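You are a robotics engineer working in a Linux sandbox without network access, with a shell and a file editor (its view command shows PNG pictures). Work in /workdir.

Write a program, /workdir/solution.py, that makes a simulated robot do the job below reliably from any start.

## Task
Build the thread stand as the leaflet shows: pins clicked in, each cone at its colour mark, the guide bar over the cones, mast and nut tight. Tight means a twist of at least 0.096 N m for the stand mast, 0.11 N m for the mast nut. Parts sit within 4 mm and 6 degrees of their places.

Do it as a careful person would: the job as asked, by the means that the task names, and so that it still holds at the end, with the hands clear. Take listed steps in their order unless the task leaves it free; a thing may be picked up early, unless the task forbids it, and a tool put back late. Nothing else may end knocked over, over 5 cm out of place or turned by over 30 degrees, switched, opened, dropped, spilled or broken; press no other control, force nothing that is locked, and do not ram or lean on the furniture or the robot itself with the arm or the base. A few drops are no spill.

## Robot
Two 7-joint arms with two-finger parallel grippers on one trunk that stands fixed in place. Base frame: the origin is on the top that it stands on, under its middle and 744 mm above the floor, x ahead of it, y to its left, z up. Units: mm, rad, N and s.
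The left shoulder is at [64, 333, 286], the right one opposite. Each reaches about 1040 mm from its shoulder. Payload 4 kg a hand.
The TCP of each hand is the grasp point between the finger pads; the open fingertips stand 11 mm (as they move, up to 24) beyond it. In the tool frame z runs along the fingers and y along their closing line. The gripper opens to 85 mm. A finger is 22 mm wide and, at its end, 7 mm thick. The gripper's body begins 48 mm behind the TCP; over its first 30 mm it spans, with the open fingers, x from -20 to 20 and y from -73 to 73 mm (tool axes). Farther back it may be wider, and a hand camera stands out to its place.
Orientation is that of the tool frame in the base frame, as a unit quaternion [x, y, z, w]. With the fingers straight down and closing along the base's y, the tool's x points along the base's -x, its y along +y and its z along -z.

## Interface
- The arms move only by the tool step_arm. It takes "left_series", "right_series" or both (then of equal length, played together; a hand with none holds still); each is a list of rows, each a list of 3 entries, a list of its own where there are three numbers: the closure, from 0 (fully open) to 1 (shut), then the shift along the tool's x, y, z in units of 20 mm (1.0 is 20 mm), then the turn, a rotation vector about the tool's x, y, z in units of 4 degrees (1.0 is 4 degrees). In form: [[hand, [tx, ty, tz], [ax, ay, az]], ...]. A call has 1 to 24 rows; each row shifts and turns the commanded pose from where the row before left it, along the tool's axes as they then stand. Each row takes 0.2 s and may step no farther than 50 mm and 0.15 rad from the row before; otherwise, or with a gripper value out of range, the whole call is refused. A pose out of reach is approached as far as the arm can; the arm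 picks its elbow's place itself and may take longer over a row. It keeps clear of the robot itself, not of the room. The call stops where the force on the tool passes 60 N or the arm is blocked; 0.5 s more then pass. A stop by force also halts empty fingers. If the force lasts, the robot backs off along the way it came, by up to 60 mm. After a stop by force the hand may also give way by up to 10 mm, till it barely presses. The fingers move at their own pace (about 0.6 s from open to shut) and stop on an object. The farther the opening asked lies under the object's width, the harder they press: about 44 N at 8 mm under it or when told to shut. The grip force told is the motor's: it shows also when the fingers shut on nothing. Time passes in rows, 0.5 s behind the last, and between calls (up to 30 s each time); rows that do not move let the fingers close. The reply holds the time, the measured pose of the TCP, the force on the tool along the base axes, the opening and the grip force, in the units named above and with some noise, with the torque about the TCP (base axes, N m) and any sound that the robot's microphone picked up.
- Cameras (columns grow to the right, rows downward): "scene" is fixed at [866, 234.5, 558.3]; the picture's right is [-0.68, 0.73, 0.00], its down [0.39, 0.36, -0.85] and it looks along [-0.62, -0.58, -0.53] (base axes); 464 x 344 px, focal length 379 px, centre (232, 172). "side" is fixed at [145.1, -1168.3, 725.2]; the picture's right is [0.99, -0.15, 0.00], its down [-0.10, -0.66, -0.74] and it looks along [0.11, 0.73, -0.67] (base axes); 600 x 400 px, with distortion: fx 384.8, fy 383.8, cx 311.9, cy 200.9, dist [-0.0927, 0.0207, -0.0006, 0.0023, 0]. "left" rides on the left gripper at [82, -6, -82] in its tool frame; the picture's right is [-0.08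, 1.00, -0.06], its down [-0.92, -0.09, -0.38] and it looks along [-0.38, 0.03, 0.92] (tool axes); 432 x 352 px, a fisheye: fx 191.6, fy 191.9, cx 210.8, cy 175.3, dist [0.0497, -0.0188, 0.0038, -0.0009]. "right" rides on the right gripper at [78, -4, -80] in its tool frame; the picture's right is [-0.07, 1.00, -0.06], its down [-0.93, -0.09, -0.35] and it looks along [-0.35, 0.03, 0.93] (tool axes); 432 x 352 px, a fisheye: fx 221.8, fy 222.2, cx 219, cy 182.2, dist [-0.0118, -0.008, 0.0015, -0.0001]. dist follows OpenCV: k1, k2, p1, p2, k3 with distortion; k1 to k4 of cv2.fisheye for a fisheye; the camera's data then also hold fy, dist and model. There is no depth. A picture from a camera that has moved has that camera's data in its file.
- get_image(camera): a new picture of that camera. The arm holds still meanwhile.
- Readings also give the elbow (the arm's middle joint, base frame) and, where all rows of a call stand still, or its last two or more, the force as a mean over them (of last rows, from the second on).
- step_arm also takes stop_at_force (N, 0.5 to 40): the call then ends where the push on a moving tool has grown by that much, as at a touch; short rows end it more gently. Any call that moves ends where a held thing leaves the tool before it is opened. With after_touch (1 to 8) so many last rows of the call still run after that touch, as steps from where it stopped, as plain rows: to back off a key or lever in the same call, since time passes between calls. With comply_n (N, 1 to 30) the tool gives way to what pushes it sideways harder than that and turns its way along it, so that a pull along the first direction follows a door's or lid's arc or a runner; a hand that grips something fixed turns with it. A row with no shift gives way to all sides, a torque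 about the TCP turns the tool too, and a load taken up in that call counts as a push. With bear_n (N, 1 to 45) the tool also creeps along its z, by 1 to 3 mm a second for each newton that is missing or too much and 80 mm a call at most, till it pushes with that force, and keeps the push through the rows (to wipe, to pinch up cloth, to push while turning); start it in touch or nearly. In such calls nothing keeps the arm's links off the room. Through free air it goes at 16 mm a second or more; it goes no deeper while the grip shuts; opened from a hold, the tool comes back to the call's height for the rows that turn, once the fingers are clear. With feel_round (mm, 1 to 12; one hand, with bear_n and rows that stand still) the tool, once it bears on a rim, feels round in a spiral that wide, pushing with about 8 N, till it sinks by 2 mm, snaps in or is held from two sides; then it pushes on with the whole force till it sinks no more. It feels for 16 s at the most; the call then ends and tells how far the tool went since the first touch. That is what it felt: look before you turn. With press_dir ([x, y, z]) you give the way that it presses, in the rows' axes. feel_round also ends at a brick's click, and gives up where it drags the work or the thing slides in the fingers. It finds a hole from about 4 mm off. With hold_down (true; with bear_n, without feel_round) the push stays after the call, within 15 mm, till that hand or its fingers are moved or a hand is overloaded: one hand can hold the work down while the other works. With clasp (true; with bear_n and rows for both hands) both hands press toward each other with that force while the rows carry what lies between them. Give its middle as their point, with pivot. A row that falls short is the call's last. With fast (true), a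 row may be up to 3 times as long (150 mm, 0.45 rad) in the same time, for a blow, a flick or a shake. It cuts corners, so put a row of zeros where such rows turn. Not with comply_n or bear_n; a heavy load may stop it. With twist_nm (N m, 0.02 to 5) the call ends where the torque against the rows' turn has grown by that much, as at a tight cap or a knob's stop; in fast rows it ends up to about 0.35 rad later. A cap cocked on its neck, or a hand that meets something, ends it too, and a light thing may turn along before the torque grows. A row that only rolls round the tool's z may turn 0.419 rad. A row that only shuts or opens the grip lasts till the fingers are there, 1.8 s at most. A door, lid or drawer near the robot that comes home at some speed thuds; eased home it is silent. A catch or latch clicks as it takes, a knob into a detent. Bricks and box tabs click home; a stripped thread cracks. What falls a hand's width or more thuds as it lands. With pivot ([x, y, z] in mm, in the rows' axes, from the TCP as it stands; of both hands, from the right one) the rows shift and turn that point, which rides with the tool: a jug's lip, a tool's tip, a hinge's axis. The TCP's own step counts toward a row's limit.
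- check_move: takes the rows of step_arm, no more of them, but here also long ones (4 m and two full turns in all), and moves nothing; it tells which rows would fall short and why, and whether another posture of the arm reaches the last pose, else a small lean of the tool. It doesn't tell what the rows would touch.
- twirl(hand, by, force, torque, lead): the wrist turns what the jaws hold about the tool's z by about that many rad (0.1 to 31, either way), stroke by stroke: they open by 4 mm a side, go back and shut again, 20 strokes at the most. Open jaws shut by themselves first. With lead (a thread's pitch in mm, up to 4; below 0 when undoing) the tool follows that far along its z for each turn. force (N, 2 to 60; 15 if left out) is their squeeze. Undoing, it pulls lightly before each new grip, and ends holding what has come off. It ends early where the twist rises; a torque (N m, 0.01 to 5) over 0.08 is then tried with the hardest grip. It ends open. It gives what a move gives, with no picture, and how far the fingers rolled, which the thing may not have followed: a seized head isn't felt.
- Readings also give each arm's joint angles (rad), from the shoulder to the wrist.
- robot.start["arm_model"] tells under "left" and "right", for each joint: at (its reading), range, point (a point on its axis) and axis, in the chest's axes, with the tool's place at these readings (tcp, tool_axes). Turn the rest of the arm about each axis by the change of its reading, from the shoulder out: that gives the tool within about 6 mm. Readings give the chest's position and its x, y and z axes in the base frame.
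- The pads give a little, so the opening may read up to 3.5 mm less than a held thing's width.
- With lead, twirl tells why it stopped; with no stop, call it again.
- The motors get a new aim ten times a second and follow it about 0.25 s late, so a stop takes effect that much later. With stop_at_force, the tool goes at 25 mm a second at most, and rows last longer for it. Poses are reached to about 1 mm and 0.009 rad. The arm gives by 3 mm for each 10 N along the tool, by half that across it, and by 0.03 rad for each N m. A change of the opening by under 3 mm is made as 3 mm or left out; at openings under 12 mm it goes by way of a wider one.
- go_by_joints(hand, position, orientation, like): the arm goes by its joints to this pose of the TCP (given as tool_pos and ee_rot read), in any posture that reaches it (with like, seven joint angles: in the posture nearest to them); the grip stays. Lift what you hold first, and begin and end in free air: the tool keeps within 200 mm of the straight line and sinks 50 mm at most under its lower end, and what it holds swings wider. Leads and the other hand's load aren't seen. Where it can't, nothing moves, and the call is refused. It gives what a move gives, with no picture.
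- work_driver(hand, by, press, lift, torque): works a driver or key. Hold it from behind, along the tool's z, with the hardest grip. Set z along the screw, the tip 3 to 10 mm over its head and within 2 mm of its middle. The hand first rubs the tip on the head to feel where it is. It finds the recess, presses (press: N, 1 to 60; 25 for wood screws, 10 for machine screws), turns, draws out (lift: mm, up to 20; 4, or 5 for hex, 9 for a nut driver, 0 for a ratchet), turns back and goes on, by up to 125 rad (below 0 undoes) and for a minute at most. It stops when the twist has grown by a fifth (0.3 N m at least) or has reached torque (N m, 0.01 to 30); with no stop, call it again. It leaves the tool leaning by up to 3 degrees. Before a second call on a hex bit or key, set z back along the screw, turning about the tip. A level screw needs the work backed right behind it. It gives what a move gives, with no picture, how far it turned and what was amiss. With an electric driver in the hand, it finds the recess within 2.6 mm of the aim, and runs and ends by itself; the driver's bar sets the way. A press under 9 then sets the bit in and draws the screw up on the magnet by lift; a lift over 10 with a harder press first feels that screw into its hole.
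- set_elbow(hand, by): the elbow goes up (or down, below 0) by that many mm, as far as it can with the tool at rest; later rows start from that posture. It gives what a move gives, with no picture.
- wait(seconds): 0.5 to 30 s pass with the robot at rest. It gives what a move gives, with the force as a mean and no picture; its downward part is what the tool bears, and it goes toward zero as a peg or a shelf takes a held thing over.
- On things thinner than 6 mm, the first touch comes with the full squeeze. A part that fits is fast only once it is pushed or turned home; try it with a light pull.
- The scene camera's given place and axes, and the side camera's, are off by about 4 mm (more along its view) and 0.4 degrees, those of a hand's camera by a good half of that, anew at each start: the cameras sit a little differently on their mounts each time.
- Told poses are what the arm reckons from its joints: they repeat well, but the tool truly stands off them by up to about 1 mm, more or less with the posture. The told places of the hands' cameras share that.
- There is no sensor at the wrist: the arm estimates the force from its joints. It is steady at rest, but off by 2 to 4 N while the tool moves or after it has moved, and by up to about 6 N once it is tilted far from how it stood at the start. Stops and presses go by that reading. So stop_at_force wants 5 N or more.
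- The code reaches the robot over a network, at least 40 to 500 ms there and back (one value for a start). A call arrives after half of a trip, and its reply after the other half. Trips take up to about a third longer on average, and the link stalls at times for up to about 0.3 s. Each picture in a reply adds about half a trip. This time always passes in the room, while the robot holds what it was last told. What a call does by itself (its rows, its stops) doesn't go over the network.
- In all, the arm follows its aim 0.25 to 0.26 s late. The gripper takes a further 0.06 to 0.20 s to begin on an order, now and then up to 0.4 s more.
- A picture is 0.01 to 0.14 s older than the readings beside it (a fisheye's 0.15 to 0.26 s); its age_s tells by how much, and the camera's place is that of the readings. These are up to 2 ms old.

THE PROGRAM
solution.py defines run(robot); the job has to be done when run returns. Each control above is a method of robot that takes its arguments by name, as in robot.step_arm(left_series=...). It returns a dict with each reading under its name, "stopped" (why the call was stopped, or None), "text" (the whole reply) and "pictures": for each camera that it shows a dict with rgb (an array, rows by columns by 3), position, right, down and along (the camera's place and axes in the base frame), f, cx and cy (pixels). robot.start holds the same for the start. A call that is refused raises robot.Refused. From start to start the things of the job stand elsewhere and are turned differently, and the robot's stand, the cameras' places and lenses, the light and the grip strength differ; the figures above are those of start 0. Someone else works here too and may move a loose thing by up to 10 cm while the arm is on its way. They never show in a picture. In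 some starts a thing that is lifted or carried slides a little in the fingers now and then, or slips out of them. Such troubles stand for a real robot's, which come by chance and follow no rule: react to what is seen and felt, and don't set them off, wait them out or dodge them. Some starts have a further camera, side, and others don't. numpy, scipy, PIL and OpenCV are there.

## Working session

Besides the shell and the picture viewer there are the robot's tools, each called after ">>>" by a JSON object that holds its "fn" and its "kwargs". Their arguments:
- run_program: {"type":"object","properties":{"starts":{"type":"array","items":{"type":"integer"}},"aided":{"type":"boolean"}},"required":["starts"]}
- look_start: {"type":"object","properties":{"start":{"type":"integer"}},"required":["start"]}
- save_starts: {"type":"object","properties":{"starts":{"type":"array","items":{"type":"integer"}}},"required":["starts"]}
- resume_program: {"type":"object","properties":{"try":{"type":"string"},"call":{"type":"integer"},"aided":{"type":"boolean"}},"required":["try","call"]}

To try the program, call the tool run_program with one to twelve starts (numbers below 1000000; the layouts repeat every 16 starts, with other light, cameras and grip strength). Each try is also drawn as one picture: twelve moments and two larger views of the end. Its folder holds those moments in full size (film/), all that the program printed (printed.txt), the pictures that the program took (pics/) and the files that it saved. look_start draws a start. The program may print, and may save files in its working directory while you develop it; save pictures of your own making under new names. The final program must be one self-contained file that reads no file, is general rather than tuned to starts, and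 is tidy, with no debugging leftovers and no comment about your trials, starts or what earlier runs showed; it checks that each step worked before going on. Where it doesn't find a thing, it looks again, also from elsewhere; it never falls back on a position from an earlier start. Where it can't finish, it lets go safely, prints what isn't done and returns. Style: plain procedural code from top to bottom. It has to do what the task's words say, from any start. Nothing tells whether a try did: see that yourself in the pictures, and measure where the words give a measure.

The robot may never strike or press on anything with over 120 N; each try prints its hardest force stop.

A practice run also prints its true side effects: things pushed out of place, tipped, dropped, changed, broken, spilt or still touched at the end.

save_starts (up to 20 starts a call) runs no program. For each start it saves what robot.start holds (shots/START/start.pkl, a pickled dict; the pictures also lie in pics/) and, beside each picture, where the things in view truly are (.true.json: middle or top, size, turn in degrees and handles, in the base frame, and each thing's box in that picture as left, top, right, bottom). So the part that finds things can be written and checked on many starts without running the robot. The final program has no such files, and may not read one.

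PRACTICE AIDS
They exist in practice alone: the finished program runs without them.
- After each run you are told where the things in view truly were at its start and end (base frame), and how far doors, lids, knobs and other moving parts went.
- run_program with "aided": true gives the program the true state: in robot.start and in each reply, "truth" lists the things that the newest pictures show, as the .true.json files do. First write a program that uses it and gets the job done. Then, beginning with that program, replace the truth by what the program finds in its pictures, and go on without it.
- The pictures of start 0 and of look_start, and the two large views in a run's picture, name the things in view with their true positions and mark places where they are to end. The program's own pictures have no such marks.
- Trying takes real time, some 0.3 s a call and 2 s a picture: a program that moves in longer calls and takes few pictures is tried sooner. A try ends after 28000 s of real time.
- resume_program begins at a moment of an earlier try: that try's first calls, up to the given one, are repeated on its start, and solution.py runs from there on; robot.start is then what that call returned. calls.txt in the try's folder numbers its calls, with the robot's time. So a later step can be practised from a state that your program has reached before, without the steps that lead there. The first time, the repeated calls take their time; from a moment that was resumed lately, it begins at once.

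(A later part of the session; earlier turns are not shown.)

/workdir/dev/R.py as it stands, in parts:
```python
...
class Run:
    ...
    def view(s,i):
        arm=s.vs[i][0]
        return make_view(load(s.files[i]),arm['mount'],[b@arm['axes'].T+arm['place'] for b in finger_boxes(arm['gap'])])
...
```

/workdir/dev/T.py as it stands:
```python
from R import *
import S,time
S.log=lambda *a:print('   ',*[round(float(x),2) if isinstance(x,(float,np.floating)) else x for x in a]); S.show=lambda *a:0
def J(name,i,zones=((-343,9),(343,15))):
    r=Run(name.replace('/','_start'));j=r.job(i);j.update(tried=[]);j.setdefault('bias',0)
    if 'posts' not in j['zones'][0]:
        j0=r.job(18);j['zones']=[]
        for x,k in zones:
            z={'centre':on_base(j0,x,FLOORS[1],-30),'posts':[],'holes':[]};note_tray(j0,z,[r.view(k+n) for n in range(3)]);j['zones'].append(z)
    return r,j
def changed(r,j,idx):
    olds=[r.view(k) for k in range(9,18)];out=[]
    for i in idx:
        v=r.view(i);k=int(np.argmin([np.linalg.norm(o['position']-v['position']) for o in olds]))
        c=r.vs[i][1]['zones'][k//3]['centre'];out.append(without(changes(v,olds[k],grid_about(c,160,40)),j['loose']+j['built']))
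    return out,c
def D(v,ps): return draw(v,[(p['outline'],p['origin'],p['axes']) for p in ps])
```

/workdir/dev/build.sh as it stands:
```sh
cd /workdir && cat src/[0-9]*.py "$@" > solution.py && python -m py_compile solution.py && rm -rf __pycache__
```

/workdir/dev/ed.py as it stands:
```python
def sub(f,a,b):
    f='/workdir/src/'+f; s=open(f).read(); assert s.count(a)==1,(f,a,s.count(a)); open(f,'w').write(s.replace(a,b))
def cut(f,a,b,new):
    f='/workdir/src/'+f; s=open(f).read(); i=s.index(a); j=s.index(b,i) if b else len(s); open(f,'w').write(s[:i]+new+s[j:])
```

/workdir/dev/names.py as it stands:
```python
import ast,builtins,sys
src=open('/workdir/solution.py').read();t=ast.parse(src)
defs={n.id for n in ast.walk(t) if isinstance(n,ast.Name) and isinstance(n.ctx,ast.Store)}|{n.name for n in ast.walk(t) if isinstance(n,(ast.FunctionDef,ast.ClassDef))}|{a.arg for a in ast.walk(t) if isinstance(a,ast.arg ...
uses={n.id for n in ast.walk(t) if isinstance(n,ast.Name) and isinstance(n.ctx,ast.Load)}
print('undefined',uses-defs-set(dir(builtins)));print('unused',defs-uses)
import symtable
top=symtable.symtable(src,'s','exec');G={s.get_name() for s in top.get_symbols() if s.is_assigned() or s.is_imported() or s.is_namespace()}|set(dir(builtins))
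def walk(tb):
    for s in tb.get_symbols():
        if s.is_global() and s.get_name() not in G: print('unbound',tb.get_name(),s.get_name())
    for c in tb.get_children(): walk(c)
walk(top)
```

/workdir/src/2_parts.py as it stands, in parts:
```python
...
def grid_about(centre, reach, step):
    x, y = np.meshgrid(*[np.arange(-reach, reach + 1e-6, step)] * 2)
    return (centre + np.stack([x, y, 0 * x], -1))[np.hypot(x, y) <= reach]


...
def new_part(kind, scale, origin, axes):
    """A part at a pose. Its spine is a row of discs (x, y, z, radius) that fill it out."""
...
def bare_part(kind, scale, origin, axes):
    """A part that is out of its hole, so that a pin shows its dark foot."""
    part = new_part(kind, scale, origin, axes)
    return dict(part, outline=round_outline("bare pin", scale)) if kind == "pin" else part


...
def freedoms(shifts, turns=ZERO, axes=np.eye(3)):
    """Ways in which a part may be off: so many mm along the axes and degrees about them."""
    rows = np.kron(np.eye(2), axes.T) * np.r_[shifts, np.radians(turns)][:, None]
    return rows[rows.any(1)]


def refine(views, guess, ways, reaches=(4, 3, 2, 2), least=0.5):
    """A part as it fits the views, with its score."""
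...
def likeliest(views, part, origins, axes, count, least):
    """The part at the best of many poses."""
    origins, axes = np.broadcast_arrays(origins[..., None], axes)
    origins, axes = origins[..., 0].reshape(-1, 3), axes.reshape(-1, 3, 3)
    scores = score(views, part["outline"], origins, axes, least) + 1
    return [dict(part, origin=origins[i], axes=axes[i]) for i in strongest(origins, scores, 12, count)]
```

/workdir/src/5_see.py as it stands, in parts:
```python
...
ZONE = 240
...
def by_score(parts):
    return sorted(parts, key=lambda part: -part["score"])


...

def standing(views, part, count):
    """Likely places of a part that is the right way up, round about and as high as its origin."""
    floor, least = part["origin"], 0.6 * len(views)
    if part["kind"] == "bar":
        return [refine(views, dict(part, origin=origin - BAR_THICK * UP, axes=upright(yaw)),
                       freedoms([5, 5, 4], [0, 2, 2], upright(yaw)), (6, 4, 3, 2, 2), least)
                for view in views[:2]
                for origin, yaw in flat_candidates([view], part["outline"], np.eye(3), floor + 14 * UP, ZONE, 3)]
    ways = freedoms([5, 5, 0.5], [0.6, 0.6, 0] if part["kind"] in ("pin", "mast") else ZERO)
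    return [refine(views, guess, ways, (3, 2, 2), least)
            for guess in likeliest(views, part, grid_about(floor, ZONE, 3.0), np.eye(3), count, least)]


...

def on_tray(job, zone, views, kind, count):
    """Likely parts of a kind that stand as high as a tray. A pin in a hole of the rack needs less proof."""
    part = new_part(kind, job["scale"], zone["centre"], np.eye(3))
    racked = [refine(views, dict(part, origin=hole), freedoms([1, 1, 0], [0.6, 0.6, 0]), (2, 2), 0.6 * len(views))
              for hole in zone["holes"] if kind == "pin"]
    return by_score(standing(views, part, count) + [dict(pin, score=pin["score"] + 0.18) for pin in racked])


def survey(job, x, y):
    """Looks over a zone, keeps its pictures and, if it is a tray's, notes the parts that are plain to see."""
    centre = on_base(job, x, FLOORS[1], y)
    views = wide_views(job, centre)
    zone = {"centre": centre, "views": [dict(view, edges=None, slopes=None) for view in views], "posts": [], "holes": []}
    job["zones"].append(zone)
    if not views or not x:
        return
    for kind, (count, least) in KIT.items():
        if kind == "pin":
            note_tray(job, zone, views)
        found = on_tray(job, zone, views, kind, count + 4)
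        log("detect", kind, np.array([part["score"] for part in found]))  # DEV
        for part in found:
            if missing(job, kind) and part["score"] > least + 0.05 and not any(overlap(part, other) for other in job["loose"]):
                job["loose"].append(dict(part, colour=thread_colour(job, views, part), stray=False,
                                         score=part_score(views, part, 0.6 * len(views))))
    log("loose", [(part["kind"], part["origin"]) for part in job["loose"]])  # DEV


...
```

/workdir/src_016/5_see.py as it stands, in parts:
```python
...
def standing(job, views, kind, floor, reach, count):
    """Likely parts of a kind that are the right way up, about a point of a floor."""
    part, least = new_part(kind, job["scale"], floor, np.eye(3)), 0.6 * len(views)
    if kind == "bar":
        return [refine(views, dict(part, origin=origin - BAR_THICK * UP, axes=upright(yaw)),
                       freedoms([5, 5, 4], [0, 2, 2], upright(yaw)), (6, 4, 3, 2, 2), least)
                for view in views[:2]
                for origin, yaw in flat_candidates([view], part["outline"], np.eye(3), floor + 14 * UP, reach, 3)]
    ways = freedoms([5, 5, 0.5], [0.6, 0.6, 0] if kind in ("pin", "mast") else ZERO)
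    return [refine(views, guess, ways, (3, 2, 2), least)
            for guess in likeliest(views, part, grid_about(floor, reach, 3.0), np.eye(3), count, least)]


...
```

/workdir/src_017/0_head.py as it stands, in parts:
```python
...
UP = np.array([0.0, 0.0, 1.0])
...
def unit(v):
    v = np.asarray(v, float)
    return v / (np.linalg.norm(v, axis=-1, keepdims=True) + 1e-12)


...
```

View /workdir/dev/a.png

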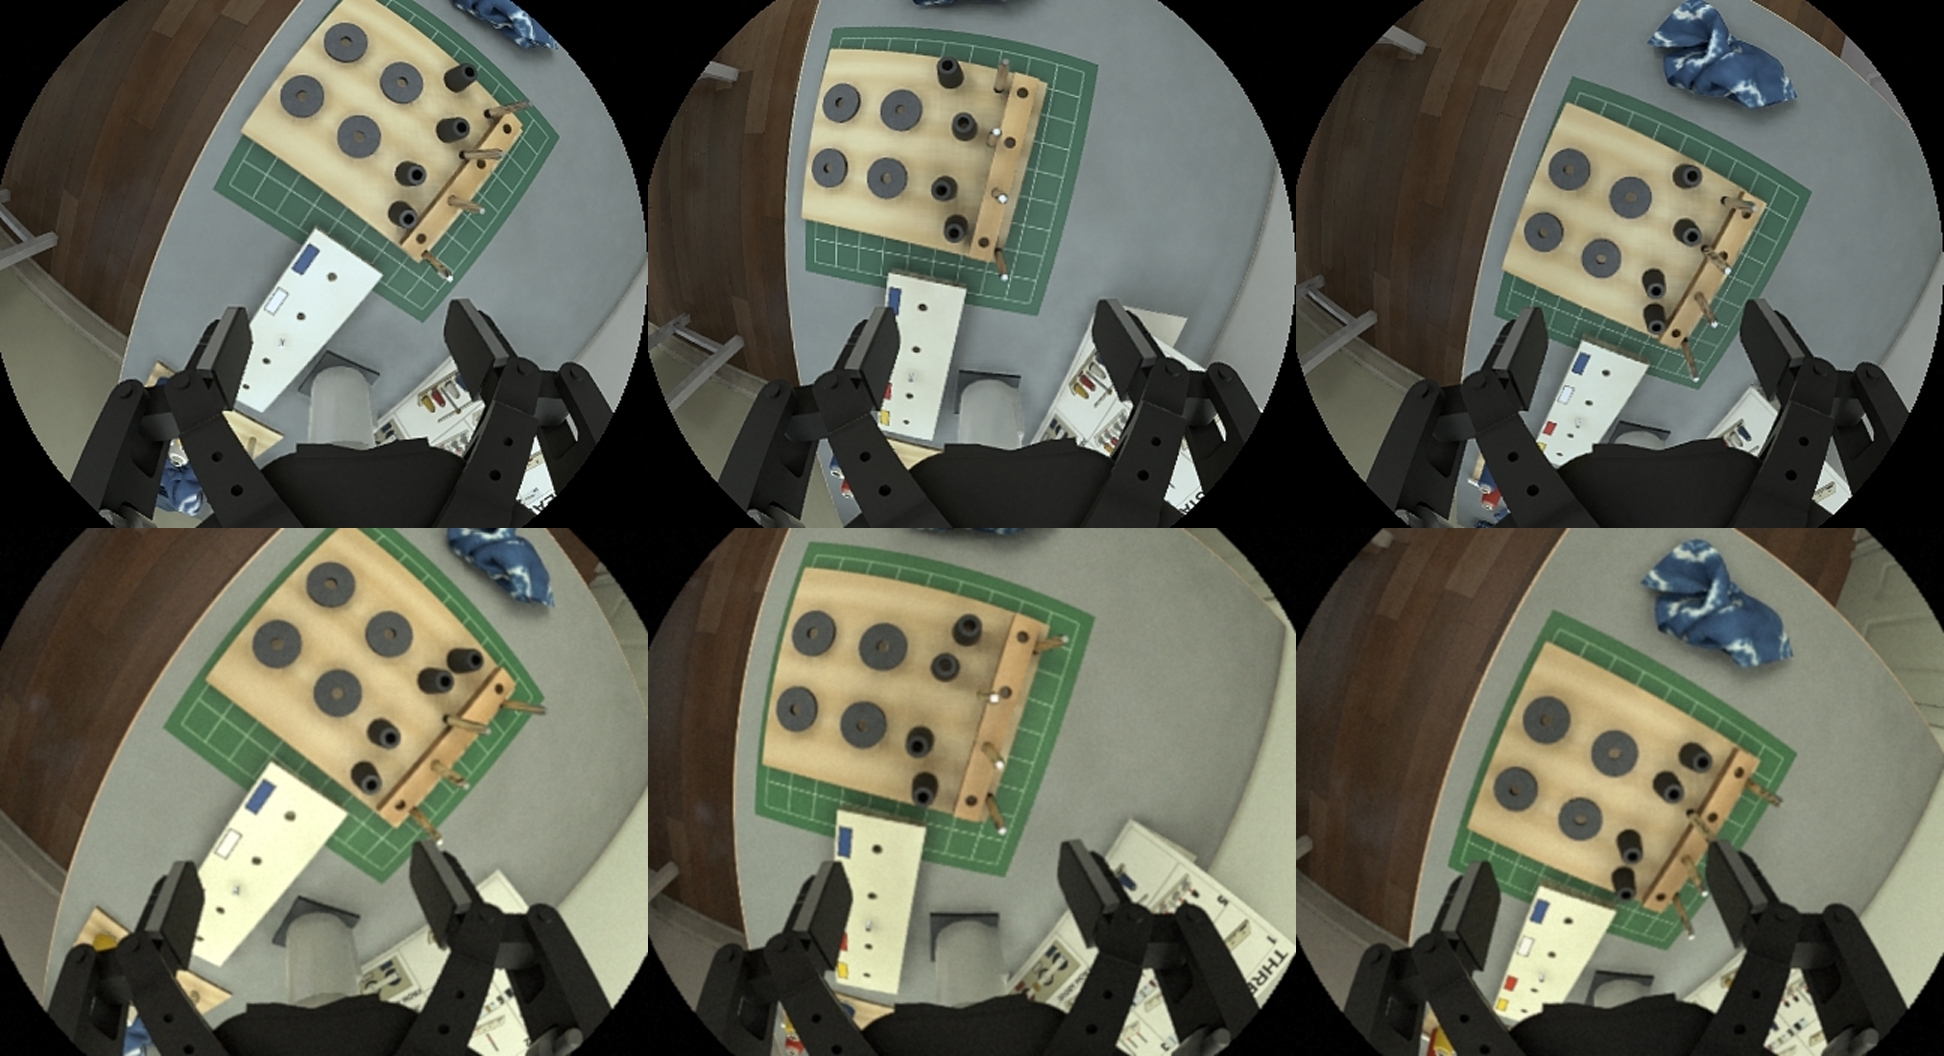

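```bash
cd /workdir/dev && cat R.py && ls /workdir/tries* 2>/dev/null | tail -30; ls /workdir; cat > p16.py <<'E'
from T import *
for s in range(48,60):
    r,j=J(f'017/{s}',18,((-343,9),));z=j['zones'][0];vs=[r.view(k) for k in (9,10,11)]
    H=z['holes'];u=unit(H[3]-H[0]);A=np.stack([u,np.cross(UP,u)],1)
    part=new_part('pin',j['scale'],z['centre'],np.eye(3))
    for h in H:
        out=[]
        for p in (part,bare_part('pin',j['scale'],z['centre'],np.eye(3))):
            f=by_score(refine(vs,g,freedoms([5,5,.5],[.6,.6,0]),(3,2,2),1.8) for g in likeliest(vs,p,grid_about(h,36,1.5),np.eye(3),3,1.8))
            out.append(' '.join(f"{q['score']:.2f}({','.join(str(int(x)) for x in ((q['origin']-h)@A).round())})" for q in f[:2]))
        print('  ',' | '.join(out))
E
python p16.py
```

```text
from S import *
import sys,os
class Run:
    def __init__(s,name):
        s.dir=f'/workdir/runs/{name}'; s.recs=[]
        with open(s.dir+'/dev.pkl','rb') as f:
            while True:
                try: s.recs.append(pickle.load(f))
                except EOFError: break
        s.vs=[x for t,x in s.recs if t=='view']; s.jobs=[x for t,x in s.recs if t=='job']; s.shows={}
        for t,x in s.recs:
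            if t=='show': s.shows.setdefault(x[0],[]).extend(x[1])
        s.files=[f for f in sorted(glob.glob(s.dir+'/pics/*.png'),key=lambda f:int(f.split('/')[-1].split('_')[0])) if '/000_' not in f]
        s.scale=s.jobs[0][2]['scale'] if s.jobs else .96
    def part(s,p):
        if p is None: return None
        return dict(p,outline=new_part(p['kind'],s.scale,0,0)['outline'] if p.get('kind','base')!='base' else base_outline(s.scale))
    def job(s,i):
        arm,j=s.vs[i]; j=dict(j,arm=dict(arm,robot=Fake(0)))
        for k in('loose','built'): j[k]=[s.part(p) for p in j[k]]
        for k in('base','held'): j[k]=s.part(j[k])
        return j
    def view(s,i):
        arm=s.vs[i][0]
        return make_view(load(s.files[i]),arm['mount'],[b@arm['axes'].T+arm['place'] for b in finger_boxes(arm['gap'])])
if __name__=='__main__':
    # R.py cols scale run:idx,idx,a-b[:raw] ...
    cols,scale=int(sys.argv[1]),float(sys.argv[2]);ims=[]
    for a in sys.argv[3:]:
        name,sel,*raw=a.split(':');r=Run(name.replace('/','_start'))
        for x in sel.split(','):
            for i in (range(int(x.split('-')[0]),int(x.split('-')[1])+1) if '-' in x else [int(x)]):
                v=r.view(i);im=cv2.resize(v['rgb'].astype(np.uint8),None,fx=2,fy=2,interpolation=cv2.INTER_CUBIC)
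                if not raw: im=draw(v,[(r.part(p)['outline'],p['origin'],p['axes']) for p in r.shows.get(i,[])],2,im)
                cv2.putText(im,f'{name} {i}',(4,24),0,0.8,(0,255,0),2);ims.append(im)
    sheet(ims,cols,'/workdir/dev/a.png',scale/2)
dev
pics
runs
shots
solution.py
src
src_013
src_016
src_017
start0
    tray 0.61 [-326.31  -58.55  -13.44] True
   0.27(0,-1) 0.09(8,-10) | 0.24(0,-1) 0.09(15,-21)
   0.42(-1,-1) 0.13(-5,-11) | 0.32(-1,-1) 0.13(-5,-10)
   0.41(-1,-1) 0.11(4,-13) | 0.30(-1,-1) 0.11(7,-10)
   0.51(-1,-1) 0.14(-7,9) | 0.41(-1,-1) 0.12(0,15)
    tray 0.68 [-308.63  -48.08  -13.72] True
   0.40(2,-21) 0.13(-10,-20) | 0.36(2,-21) 0.14(-1,0)
   0.41(1,0) 0.12(-5,-11) | 0.32(1,0) 0.11(3,-22)
   0.50(0,0) 0.13(4,-12) | 0.44(0,0) 0.13(4,-12)
   0.53(0,-1) 0.14(10,7) | 0.43(0,-1) 0.12(-2,-12)
    tray 0.57 [-326.25  -51.44  -13.48] True
   0.30(-2,-29) 0.08(11,10) | 0.28(-2,-29) 0.08(-8,-10)
   0.35(4,-21) 0.13(-6,-11) | 0.30(3,-21) 0.15(0,0)
   0.39(0,-1) 0.07(-11,3) | 0.29(0,-1) 0.10(-11,3)
   0.40(12,21) 0.08(9,36) | 0.31(11,21) 0.15(0,-1)
    tray 0.58 [-335.28  -46.91  -13.25] True
   0.32(-1,-1) 0.12(12,-11) | 0.27(-1,-1) 0.11(5,-20)
   0.42(-1,0) 0.14(-3,-11) | 0.34(-1,0) 0.14(-3,-11)
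   0.41(-1,-1) 0.18(-9,-36) | 0.31(-1,-1) 0.27(-8,-36)
   0.52(0,-1) 0.14(-9,-21) | 0.42(0,-1) 0.10(-5,-30)
    tray 0.6 [-330.2   -16.13  -13.09] True
   0.28(0,-1) 0.09(-14,9) | 0.25(0,-1) 0.10(-10,6)
   0.33(-1,-1) 0.11(-14,32) | 0.25(0,-2) 0.12(-9,9)
   0.52(-2,19) 0.18(-5,28) | 0.40(-2,19) 0.18(0,0)
   0.47(-4,20) 0.13(-4,30) | 0.36(-4,20) 0.15(-4,29)
    tray 0.61 [-312.86  -14.41  -13.76] True
   0.29(5,20) 0.14(6,35) | 0.22(5,20) 0.15(6,34)
   0.37(11,-22) 0.13(2,-7) | 0.28(11,-22) 0.15(0,-1)
   0.39(0,0) 0.12(-7,-10) | 0.28(0,-1) 0.11(-7,-10)
   0.38(-4,21) 0.13(7,34) | 0.29(-4,21) 0.14(6,33)
    tray 0.6 [-312.83   -3.89  -13.12] True
   0.36(1,-21) 0.10(2,-34) | 0.33(1,-20) 0.15(0,-1)
   0.44(7,19) 0.10(3,30) | 0.32(7,19) 0.15(0,0)
   0.36(0,-1) 0.11(8,14) | 0.26(0,0) 0.10(-9,32)
   0.43(-5,-21) 0.12(-5,-33) | 0.33(-5,-20) 0.10(-5,-33)
    tray 0.69 [-308.39  -26.54  -13.48] True
   0.30(0,0) 0.07(-11,5) | 0.27(0,-1) 0.12(0,12)
   0.44(0,-1) 0.09(-5,-13) | 0.35(0,-1) 0.09(-7,11)
   0.42(13,21) 0.16(14,5) | 0.37(13,21) 0.20(0,0)
   0.45(3,-22) 0.15(19,-8) | 0.37(3,-22) 0.13(18,-10)
    tray 0.58 [-309.33  -28.7   -13.72] True
   0.33(0,-1) 0.11(1,13) | 0.27(0,0) 0.10(-7,6)
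   0.41(-1,-1) 0.14(10,-4) | 0.32(-1,-1) 0.19(5,-36)
   0.46(0,0) 0.14(-12,3) | 0.38(0,-1) 0.12(-13,3)
   0.50(0,-1) 0.13(-11,4) | 0.39(0,-1) 0.12(-11,4)
    tray 0.64 [-288.19  -80.81  -13.04] True
   0.36(-9,-21) 0.12(7,18) | 0.34(-9,-21) 0.14(0,-1)
   0.43(0,0) 0.13(-2,18) | 0.36(0,0) 0.13(-15,18)
   0.49(-1,-1) 0.15(7,6) | 0.40(-1,-1) 0.15(7,6)
   0.46(0,-1) 0.14(2,10) | 0.38(0,-1) 0.13(14,7)
    tray 0.64 [-300.74   -3.79  -13.  ] True
   0.39(0,-1) 0.12(-11,7) | 0.31(0,-1) 0.14(-10,7)
   0.36(0,0) 0.12(-12,0) | 0.29(0,0) 0.08(-12,1)
   0.40(-2,0) 0.08(11,0) | 0.32(-1,0) 0.07(3,33)
   0.41(-1,0) 0.07(0,15) | 0.30(-1,0) 0.08(-13,5)
    tray 0.57 [-310.46  -38.39  -13.54] True
   0.34(-1,0) 0.09(-3,13) | 0.28(-1,0) 0.11(-2,13)
   0.43(0,-1) 0.14(-5,-14) | 0.32(0,-1) 0.13(-13,-1)
   0.42(-1,-1) 0.11(-12,3) | 0.33(-1,-1) 0.12(-12,2)
   0.37(-4,23) 0.12(-16,12) | 0.29(-5,22) 0.13(-16,12)
```

```bash
cd /workdir/dev && python - <<'E'
from ed import *
sub('5_see.py','def standing(views, part, count):','def standing(views, part, count, reach=ZONE, step=3.0):')
sub('5_see.py','likeliest(views, part, grid_about(floor, ZONE, 3.0), np.eye(3), count, least)]','likeliest(views, part, grid_about(floor, reach, step), np.eye(3), count, least)]')
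sub('5_see.py','floor + 14 * UP, ZONE, 3)]','floor + 14 * UP, reach, 3)]')
cut('5_see.py','def on_tray(','def survey(','''def on_tray(job, zone, views, kind, count):
    """Likely parts of a kind that stand as high as a tray. A pin in or by a hole of the rack needs less proof."""
    part = new_part(kind, job["scale"], zone["centre"], np.eye(3))
    racked = [standing(views, dict(part, origin=hole), 1, 42, 1.5)[0] for hole in zone["holes"] if kind == "pin"]
    return by_score(standing(views, part, count) + [dict(pin, score=pin["score"] + 0.12) for pin in racked])


''')
E
python p9.py | grep -v tray; cat p10.py; cat p14.py
```

```text
0.63 3 -1 -1; 0.54 1 -1 -1; 0.53 2 -1 -1; 0.51 3 -1 -1; 0.43 1 -1 -1; 0.41 2 -1 -1; 0.39 0 0 -1; 0.27 0 0 -1; 
0.65 3 0 -1; 0.62 2 0 0; 0.53 1 1 0; 0.53 3 0 -1; 0.52 0 2 -21; 0.50 2 0 -1; 0.41 1 1 0; 0.40 0 2 -21; 
0.52 3 12 21; 0.51 2 0 -1; 0.47 1 4 -21; 0.42 0 -2 -29; 0.40 3 12 21; 0.39 2 0 -1; 0.29 0 -2 -29; 0.26 3 136 -120; 
0.64 3 0 -1; 0.54 1 -1 0; 0.53 2 -1 -1; 0.52 3 0 -1; 0.44 0 -1 -1; 0.42 1 -1 0; 0.41 2 -1 -1; 0.17 0 -92 -30; 
0.64 2 -2 19; 0.59 3 -4 20; 0.52 2 -2 19; 0.47 3 -4 20; 0.45 1 -1 -1; 0.40 0 0 -1; 0.33 1 -1 -1; 0.30 3 145 -167; 
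0.51 2 0 0; 0.50 3 -4 21; 0.49 1 11 -22; 0.41 0 5 20; 0.39 2 0 -1; 0.38 3 -4 21; 0.37 1 11 -22; 0.29 0 5 20; 
0.56 1 7 19; 0.55 3 -5 -21; 0.48 2 0 -1; 0.48 0 1 -21; 0.44 1 7 19; 0.43 3 -5 -21; 0.36 2 0 -1; 0.36 0 1 -21; 
0.57 3 3 -22; 0.56 1 0 -1; 0.54 2 13 21; 0.45 3 3 -22; 0.44 1 0 -1; 0.42 0 0 0; 0.42 2 13 21; 0.30 0 0 -1; 
0.62 3 0 -1; 0.58 2 0 0; 0.53 1 -1 -1; 0.50 3 0 -1; 0.46 2 0 0; 0.45 0 0 -1; 0.41 1 -1 -1; 0.33 0 0 -1; 
0.61 2 -1 -1; 0.58 3 0 -1; 0.55 1 0 0; 0.49 2 -1 -1; 0.48 0 -9 -21; 0.46 3 0 -1; 0.43 1 0 0; 0.36 0 -9 -21; 
0.53 3 -1 0; 0.52 2 -2 0; 0.51 0 0 -1; 0.48 1 0 0; 0.41 3 -1 0; 0.40 2 -2 0; 0.39 0 0 -1; 0.36 1 0 0; 
0.55 1 0 -1; 0.54 2 -1 -1; 0.49 3 -4 23; 0.46 0 -1 0; 0.43 1 0 -1; 0.42 2 -1 -1; 0.37 3 -4 23; 0.33 0 -1 0; 
from T import *
def rep(name,i,kind,seat,fix=None):
    r,j=J(name,i)
    for p in j['loose']:
        if p['stray'] and p['kind']=='pin': p['outline']=round_outline('bare pin',j['scale'])
    if fix:
        f=f'/tmp/ex{name[4:]}_{fix}';p=r.part(pickle.load(open(f,'rb')) if os.path.exists(f) else r.shows[fix][-1]);p.update(stray=True,colour=0)
        level=unit(np.cross(UP,p['axes'][:,2]));p['axes']=rotation(np.radians(part_tilt(p))*(part_tilt(p)>6)*level)@upright(j['bias'] if kind=='pad' else np.radians(heading(level)-90))
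        j['loose']=[q for q in j['loose'] if q['kind']!=kind]+[p]
    for n in range(6):
        t=time.time()
        try: pl=choose(j,kind,seat)
        except Setback as e: print(e);return
        q=pl['part'];B=j['base']
        print(name,q['kind'],((part_middle(q)-B['origin'])@B['axes']).round(),'cost',round(pl['cost']),pl.get('to_seat'),'way',pl.get('way',np.zeros(3))@B['axes'],'off',(pl['pose'][0]-q['origin'])@q['axes'],'y',pl['pose'][1][:,1]@B['axes'],round(time.time()-t,1))
        if pl.get('to_seat'): return
        if 'way' in pl:
            w=pl['way'].copy()
            if part_tilt(q)>60: a=unit(np.cross(UP,q['axes'][:,2]));w-=a*(w@a)/2
            q['origin']=q['origin']+w
        else: q.update(origin=pl['goal']['origin'],axes=pl['goal']['axes'])
rep('017/59',66,'pin',128,66);rep('017/53',68,'pin',128,68);rep('017/52',112,'holder',128,112);rep('017/55',46,'pad',-52,46);rep('017/57',76,'pad',128,76)
from T import *
r=Run('017_start51');j=r.job(9);j.update(zones=[],loose=[],tried=[])
S.log=lambda *a:0
for (x,y),k in (((343,-30),15),((0,-60),12),((-343,-30),9)):
    S.look_from=lambda job,poses:[dict(r.view(k+n),pose=p) for n,p in enumerate(poses)]
    survey(j,x,y)
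note_bias(j);print([missing(j,k) for k in KIT],[len(z['posts']) for z in j['zones']])
seq=iter([9,10,11,63,64,65,66,67,68]+list(range(9,30)))
z=j['zones'][2];j['arm']['place']=z['views'][0]['pose'][0]
def lf(job,poses):
    if len(poses)==1: return [dict(r.view(9+[o['pose'] is poses[0] for o in z['views']].index(True)),pose=poses[0])]
    print([(p.round(),round(heading(a[:,0])),np.degrees(np.arcsin(a[2,0])).round()) for p,a in poses]);return [r.view(i) for i in (63,64,65)]
S.look_from=lf;S.log=lambda *a:print(*[str(x)[:200] for x in a])
search(j,z,0)
t=time.time();print(choose(j,'mast',0)['cost'],choose(j,'pad',52)['cost'],time.time()-t)
import resource;print(resource.getrusage(0).ru_maxrss//1024)
```

```bash
cd /workdir/dev && python - <<'E'
from ed import *
sub('5_see.py','dict(pin, score=pin["score"] + 0.12)','dict(pin, score=1.5 * pin["score"])')
E
(python p10.py > o1.txt 2>&1 & python p14.py > o2.txt 2>&1; wait); cut -c1-220 o1.txt o2.txt
```

```text
    tray 0.57 [-310.46  -38.39  -13.54] True
    tray 0.75 [353.89 -18.96 -13.54] False
017/59 pin [-171.  -29.  -16.] cost 26 None way [  10.03 -102.21    0.  ] off [-31.08  -6.    38.38] y [-1.    0.02  0.  ] 15.9
017/59 pin [-167. -131.  -16.] cost 69 False way [0. 0. 0.] off [-19.45   0.    50.28] y [-1.    0.02 -0.  ] 0.3
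017/59 pin [-121. -121.  -16.] cost 17 True way [0. 0. 0.] off [-20.58  -0.    58.33] y [ 0.5   0.87 -0.  ] 0.1
    tray 0.61 [-312.86  -14.41  -13.76] True
    tray 0.74 [355.42 -43.95 -13.76] False
017/53 pin [-236.   67.   -8.] cost 25 None way [112.77  20.56   0.  ] off [-32.28   0.    46.98] y [-0.28  0.96  0.  ] 4.6
017/53 pin [-124.   93.   -8.] cost 55 False way [0. 0. 0.] off [-21.6    0.    48.51] y [-0.28  0.96 -0.  ] 0.6
017/53 pin [   0. -123.  -17.] cost 19 True way [0. 0. 0.] off [-20.48   0.    59.16] y [ 0.5   0.87 -0.  ] 0.1
    tray 0.6 [-330.2   -16.13  -13.09] True
    tray 0.62 [302.99 -36.49 -13.09] False
017/52 holder [111. -68.  -9.] cost 6 None way [-111.77  -25.46    0.  ] off [-41.99  -7.55  15.23] y [-0.99 -0.12  0.  ] 0.7
017/52 holder [ -2. -88.  -9.] cost 37 True way [0. 0. 0.] off [-13.52   0.    32.3 ] y [ 0.12 -0.99 -0.  ] 0.2
    tray 0.69 [-308.39  -26.54  -13.48] True
    tray 0.77 [316.09  70.13 -13.48] False
017/55 pad [-150.  -89.  -17.] cost 68 False way [0. 0. 0.] off [ 0.   -0.7  24.21] y [-0.74  0.68  0.  ] 3.9
017/55 pad [  -0. -120.  -18.] cost 43 True way [0. 0. 0.] off [-0.   -1.31 22.78] y [-0.91 -0.41  0.  ] 0.5
    tray 0.64 [-288.19  -80.81  -13.04] True
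    tray 0.76 [377.43  -2.92 -13.04] False
017/57 pad [-188.    4.   -9.] cost 2 None way [-0.55  5.98  0.  ] off [ 0.    0.   32.09] y [-0.58  0.82  0.  ] 3.8
017/57 holder [-207.  -30.    7.] cost 50 False way [0. 0. 0.] off [ 0.    0.   43.49] y [-0.58  0.82  0.  ] 3.8
017/57 pad [-189.   10.   -9.] cost 79 False way [0. 0. 0.] off [ 1.01  0.16 23.9 ] y [0.75 0.67 0.  ] 2.5
017/57 pad [-116. -116.  -17.] cost 37 True way [0. 0. 0.] off [ 0.    0.   21.76] y [0.04 1.   0.  ] 0.3
[0, 0, 0, 0, 0, 0, 0] [1, 0, 2]
tray 0.6072295355959961 [-335.29  -46.91  -13.25] True
0.006141800765395278 41.30495308465953 0.757692813873291
257
```

```bash
cd /workdir && sh dev/build.sh dev/f2.py && python dev/names.py; rm -rf src_018; cp -r src src_018; (nohup sh -c 'for i in $(seq 1 200); do echo $(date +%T) $(free -m | sed -n 2p) $(ps -e | wc -l); sleep 30; done' > /tmp/mem.txt 2>&1 &) ; df -h /workdir | tail -1
```

```text
undefined set()
unused {None, 'run', '_screw'}
/dev/vda        252G  3.0G   79G   4% /
```

>>> {"fn": "run_program", "kwargs": {"starts": [60,61,62,63,64,65,66,67,68,69,70,71]}}

```text
start 60: the program ran to its end; ended at 675 s after 369 calls; force stops 0; side effects: none; picture: runs/018_start60/film.png
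truly, at the start (base frame, mm): thread stand base middle [198.0, 324.0, 13.0], turned 103.0 degrees; felt pad middle [295.0, -32.0, 7.0], turned -82.0 degrees; cone holder middle [219.0, -83.0, 23.0], turned 80.0 degrees; blue thread cone middle [222.0, 594.0, 51.0], turned 63.0 degrees; felt pad middle [284.0, 54.0, 7.0], turned -82.0 degrees; cone holder middle [240.0, -33.0, 23.0], turned -175.0 degrees; white thread cone middle [300.0, 718.0, 51.0], turned -94.0 degrees; felt pad middle [378.0, -21.0, 7.0], turned -82.0 degrees; cone holder middle [231.0, 33.0, 23.0], turned 95.0 degrees; red thread cone middle [201.0, 691.0, 51.0], turned -119.0 degrees; felt pad middle [366.0, 66.0, 7.0], turned -82.0 degrees; cone holder middle [181.0, 89.0, 23.0], turned -171.0 degrees; yellow thread cone middle [291.0, 596.0, 51.0], turned -7.0 degrees; thread guide bar middle [186.0, 778.0, 14.0], turned 12.0 degrees; spool pin middle [166.0, -100.0, 49.0], turned -158.0 degrees; spool pin middle [157.0, -39.0, 49.0], turned -139.0 degrees
truly, at the end (base frame, mm): thread stand base middle [200.0, 320.0, 13.0], turned 103.0 degrees; felt pad middle [295.0, -32.0, 7.0], turned -82.0 degrees; cone holder middle [219.0, -83.0, 23.0], turned 80.0 degrees; blue thread cone middle [222.0, 594.0, 51.0], turned 63.0 degrees; felt pad middle [284.0, 54.0, 7.0], turned -82.0 degrees; cone holder middle [240.0, -33.0, 23.0], turned -175.0 degrees; white thread cone middle [300.0, 718.0, 51.0], turned -94.0 degrees; felt pad middle [378.0, -21.0, 7.0], turned -82.0 degrees; cone holder middle [231.0, 33.0, 23.0], turned 95.0 degrees; red thread cone middle [201.0, 691.0, 51.0], turned -119.0 degrees; felt pad middle [366.0, 66.0, 7.0], turned -82.0 degrees; cone holder middle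 [181.0, 89.0, 23.0], turned -171.0 degrees; yellow thread cone middle [291.0, 596.0, 51.0], turned -7.0 degrees; thread guide bar middle [186.0, 778.0, 14.0], turned 12.0 degrees; spool pin middle [171.0, -144.0, 16.0], turned -180.0 degrees; spool pin middle [175.0, 286.0, 22.0], turned -113.0 degrees
fault 0
Setback with the mast: the mast is not in the fingers
fault 1
Setback with the pin: the pin is not on its seat
Setback with the pin: the arm was stopped on its way
Setback with the pin: the arm was stopped on its way
Setback with the pin: the pin slid in the fingers
Setback with the pin: the arm was stopped on its way
Setback with the pin: the arm was stopped on its way
Setback with the pin: the arm was stopped on its way
Setback with the pin: the arm was stopped on its way
Setback with the pin: the arm was stopped on its way
Setback with the pin: the arm was stopped on its way
Setback with the pin: the arm was stopped on its way
Setback with the pin: the arm was stopped on its way
Setback with the pin: the arm was stopped on its way
Setback with the pin: the arm was stopped on its way
Not done: the pin could not be fitted. Still to fit: pin, pin, pin, pin, pad, pad, pad, pad, holder, holder, holder, holder, cone, cone, cone, cone, bar, nut.

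start 61: the program ran to its end; ended at 1406 s after 697 calls; force stops 0; side effects: none; picture: runs/018_start61/film.png
truly, at the start (base frame, mm): thread stand base middle [183.0, -395.0, 12.0], turned 86.0 degrees; felt pad middle [296.0, -749.0, 6.0], turned -94.0 degrees; cone holder middle [238.0, -774.0, 22.0], turned -69.0 degrees; blue thread cone middle [279.0, -136.0, 49.0], turned -78.0 degrees; felt pad middle [301.0, -664.0, 6.0], turned -94.0 degrees; cone holder middle [243.0, -723.0, 22.0], turned 2.0 degrees; white thread cone middle [289.0, -51.0, 49.0], turned 113.0 degrees; felt pad middle [377.0, -755.0, 6.0], turned -94.0 degrees; cone holder middle [209.0, -672.0, 22.0], turned 33.0 degrees; red thread cone middle [350.0, -145.0, 49.0], turned -77.0 degrees; felt pad middle [383.0, -670.0, 6.0], turned -94.0 degrees; cone holder middle [241.0, -623.0, 22.0], turned -45.0 degrees; yellow thread cone middle [380.0, -85.0, 49.0], turned 27.0 degrees; thread guide bar middle [292.0, 37.0, 13.0], turned -15.0 degrees; spool pin middle [178.0, -792.0, 47.0], turned -24.0 degrees; spool pin middle [162.0, -728.0, 47.0], turned -62.0 degrees
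truly, at the end (base frame, mm): thread stand base middle [183.0, -395.0, 12.0], turned 86.0 degrees; felt pad middle [296.0, -749.0, 6.0], turned -94.0 degrees; cone holder middle [238.0, -774.0, 22.0], turned -69.0 degrees; blue thread cone middle [279.0, -136.0, 49.0], turned -78.0 degrees; felt pad middle [313.0, -667.0, 6.0], turned -90.0 degrees; cone holder middle [243.0, -723.0, 22.0], turned 2.0 degrees; white thread cone middle [289.0, -51.0, 49.0], turned 113.0 degrees; felt pad middle [377.0, -755.0, 6.0], turned -94.0 degrees; cone holder middle [209.0, -672.0, 22.0], turned 33.0 degrees; red thread cone middle [350.0, -145.0, 49.0], turned -77.0 degrees; felt pad middle [383.0, -670.0, 6.0], turned -94.0 degrees; cone holder middle [224.0, -613.0, 22.0], turned -50.0 degrees; yellow thread cone middle [380.0, -85.0, 49.0], turned 27.0 degrees; thread guide bar middle [292.0, 37.0, 13.0], turned -15.0 degrees; spool pin middle [186.0, -346.0, 45.0], turned 19.0 degrees; spool pin middle [179.0, -444.0, 45.0], turned -25.0 degrees
fault 1
Setback with the pin: the pin is not on its seat
fault 2
Setback with the pin: the pin is not in the fingers
fault 3
Setback with the pin: the pin is not in the fingers
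fault 4
Setback with the pin: the pin is not in the fingers
Setback with the pin: no pin for this seat is in sight
Setback with the pin: no pin for this seat is in sight
Setback with the pin: no pin for this seat is in sight
Setback with the pin: no pin for this seat is in sight
Setback with the pin: no pin for this seat is in sight
Setback with the pin: no pin for this seat is in sight
Setback with the pin: no pin for this seat is in sight
Setback with the pin: no pin for this seat is in sight
Setback with the pin: no pin for this seat is in sight
Setback with the pin: no pin for this seat is in sight
Setback with the pin: no pin for this seat is in sight
Setback with the pin: no pin for this seat is in sight
Setback with the pin: no pin for this seat is in sight
Not done: the pin could not be fitted. Still to fit: pin, pad, pad, pad, pad, holder, holder, holder, holder, cone, cone, cone, cone, bar, nut.

start 62: the program ran to its end; ended at 2015 s after 1377 calls; force stops 0; side effects: none; picture: runs/018_start62/film.png
truly, at the start (base frame, mm): thread stand base middle [208.0, -412.0, 12.0], turned 78.0 degrees; felt pad middle [223.0, -781.0, 6.0], turned -93.0 degrees; cone holder middle [157.0, -822.0, 23.0], turned 169.0 degrees; blue thread cone middle [281.0, -152.0, 52.0], turned 132.0 degrees; felt pad middle [228.0, -692.0, 6.0], turned -93.0 degrees; cone holder middle [152.0, -752.0, 23.0], turned -48.0 degrees; white thread cone middle [277.0, -62.0, 52.0], turned -60.0 degrees; felt pad middle [309.0, -786.0, 6.0], turned -93.0 degrees; cone holder middle [131.0, -683.0, 23.0], turned 142.0 degrees; red thread cone middle [352.0, -91.0, 52.0], turned -132.0 degrees; felt pad middle [314.0, -696.0, 6.0], turned -93.0 degrees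; cone holder middle [165.0, -633.0, 23.0], turned 102.0 degrees; yellow thread cone middle [366.0, -156.0, 52.0], turned -63.0 degrees; thread guide bar middle [291.0, 16.0, 14.0], turned 170.0 degrees; spool pin middle [79.0, -825.0, 49.0], turned 175.0 degrees; spool pin middle [82.0, -761.0, 49.0], turned -43.0 degrees
truly, at the end (base frame, mm): thread stand base middle [209.0, -405.0, 12.0], turned 79.0 degrees; felt pad middle [235.0, -280.0, 20.0], turned 128.0 degrees; cone holder middle [220.0, -354.0, 46.0], turned -78.0 degrees; blue thread cone middle [184.0, -529.0, 75.0], turned 30.0 degrees; felt pad middle [184.0, -530.0, 20.0], turned -100.0 degrees; cone holder middle [199.0, -455.0, 46.0], turned -87.0 degrees; white thread cone middle [199.0, -454.0, 75.0], turned -147.0 degrees; felt pad middle [220.0, -354.0, 20.0], turned -20.0 degrees; cone holder middle [235.0, -280.0, 46.0], turned 162.0 degrees; red thread cone middle [218.0, -355.0, 75.0], turned -134.0 degrees; felt pad middle [199.0, -455.0, 20.0], turned -100.0 degrees; cone holder middle [184.0, -530.0, 46.0], turned 119.0 degrees; yellow thread cone middle [235.0, -280.0, 75.0], turned 7.0 degrees; thread guide bar middle [209.0, -405.0, 200.0], turned 105.0 degrees; spool pin middle [199.0, -456.0, 47.0], turned -154.0 degrees; spool pin middle [220.0, -354.0, 47.0], turned 80.0 degrees
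Setback with the pad: the pad is not in the fingers
Setback with the pad: the pad is not in the fingers
Setback with the pad: the pad is not in the fingers
Setback with the pad: the pad is not in the fingers
Setback with the pad: the pad is not in the fingers
Setback with the pad: the pad is not in the fingers
Setback with the pad: the pad is not in the fingers
Setback with the pad: the pad is not in the fingers
Setback with the pad: the pad is not in the fingers
Setback with the pad: the pad is not in the fingers
Setback with the holder: the holder is not in the fingers
Setback with the cone: the cone is not in the fingers
fault 14
Setback with the cone: the cone is not in the fingers
fault 16
Setback with the cone: the cone is not in the fingers
fault 17
Setback with the bar: the bar is not in the fingers
Setback with the bar: the bar is not on its seat
Setback with the bar: no bar for this seat is in sight
Setback with the bar: no bar for this seat is in sight
Setback with the bar: no bar for this seat is in sight
Setback with the bar: no bar for this seat is in sight
Setback with the bar: no bar for this seat is in sight
Setback with the bar: no bar for this seat is in sight
Setback with the bar: no bar for this seat is in sight
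Setback with the bar: no bar for this seat is in sight
Setback with the bar: no bar for this seat is in sight
Setback with the bar: no bar for this seat is in sight
Setback with the bar: no bar for this seat is in sight
Setback with the bar: no bar for this seat is in sight
Not done: the bar could not be fitted. Still to fit: bar, nut.

start 63: the program ran to its end; ended at 2316 s after 1290 calls; force stops 0; side effects: none; picture: runs/018_start63/film.png
truly, at the start (base frame, mm): thread stand base middle [168.0, -394.0, 12.0], turned 87.0 degrees; felt pad middle [273.0, -773.0, 6.0], turned -83.0 degrees; cone holder middle [187.0, -827.0, 22.0], turned 21.0 degrees; blue thread cone middle [344.0, -34.0, 49.0], turned 35.0 degrees; felt pad middle [263.0, -688.0, 6.0], turned -83.0 degrees; cone holder middle [201.0, -757.0, 22.0], turned 20.0 degrees; white thread cone middle [263.0, -71.0, 49.0], turned -34.0 degrees; felt pad middle [354.0, -763.0, 6.0], turned -83.0 degrees; cone holder middle [170.0, -723.0, 22.0], turned 131.0 degrees; red thread cone middle [268.0, -144.0, 49.0], turned 136.0 degrees; felt pad middle [344.0, -678.0, 6.0], turned -83.0 degrees; cone holder middle [175.0, -642.0, 22.0], turned 116.0 degrees; yellow thread cone middle [336.0, -137.0, 49.0], turned 85.0 degrees; thread guide bar middle [251.0, 33.0, 13.0], turned 7.0 degrees; spool pin middle [145.0, -837.0, 47.0], turned -21.0 degrees; spool pin middle [138.0, -776.0, 47.0], turned 64.0 degrees
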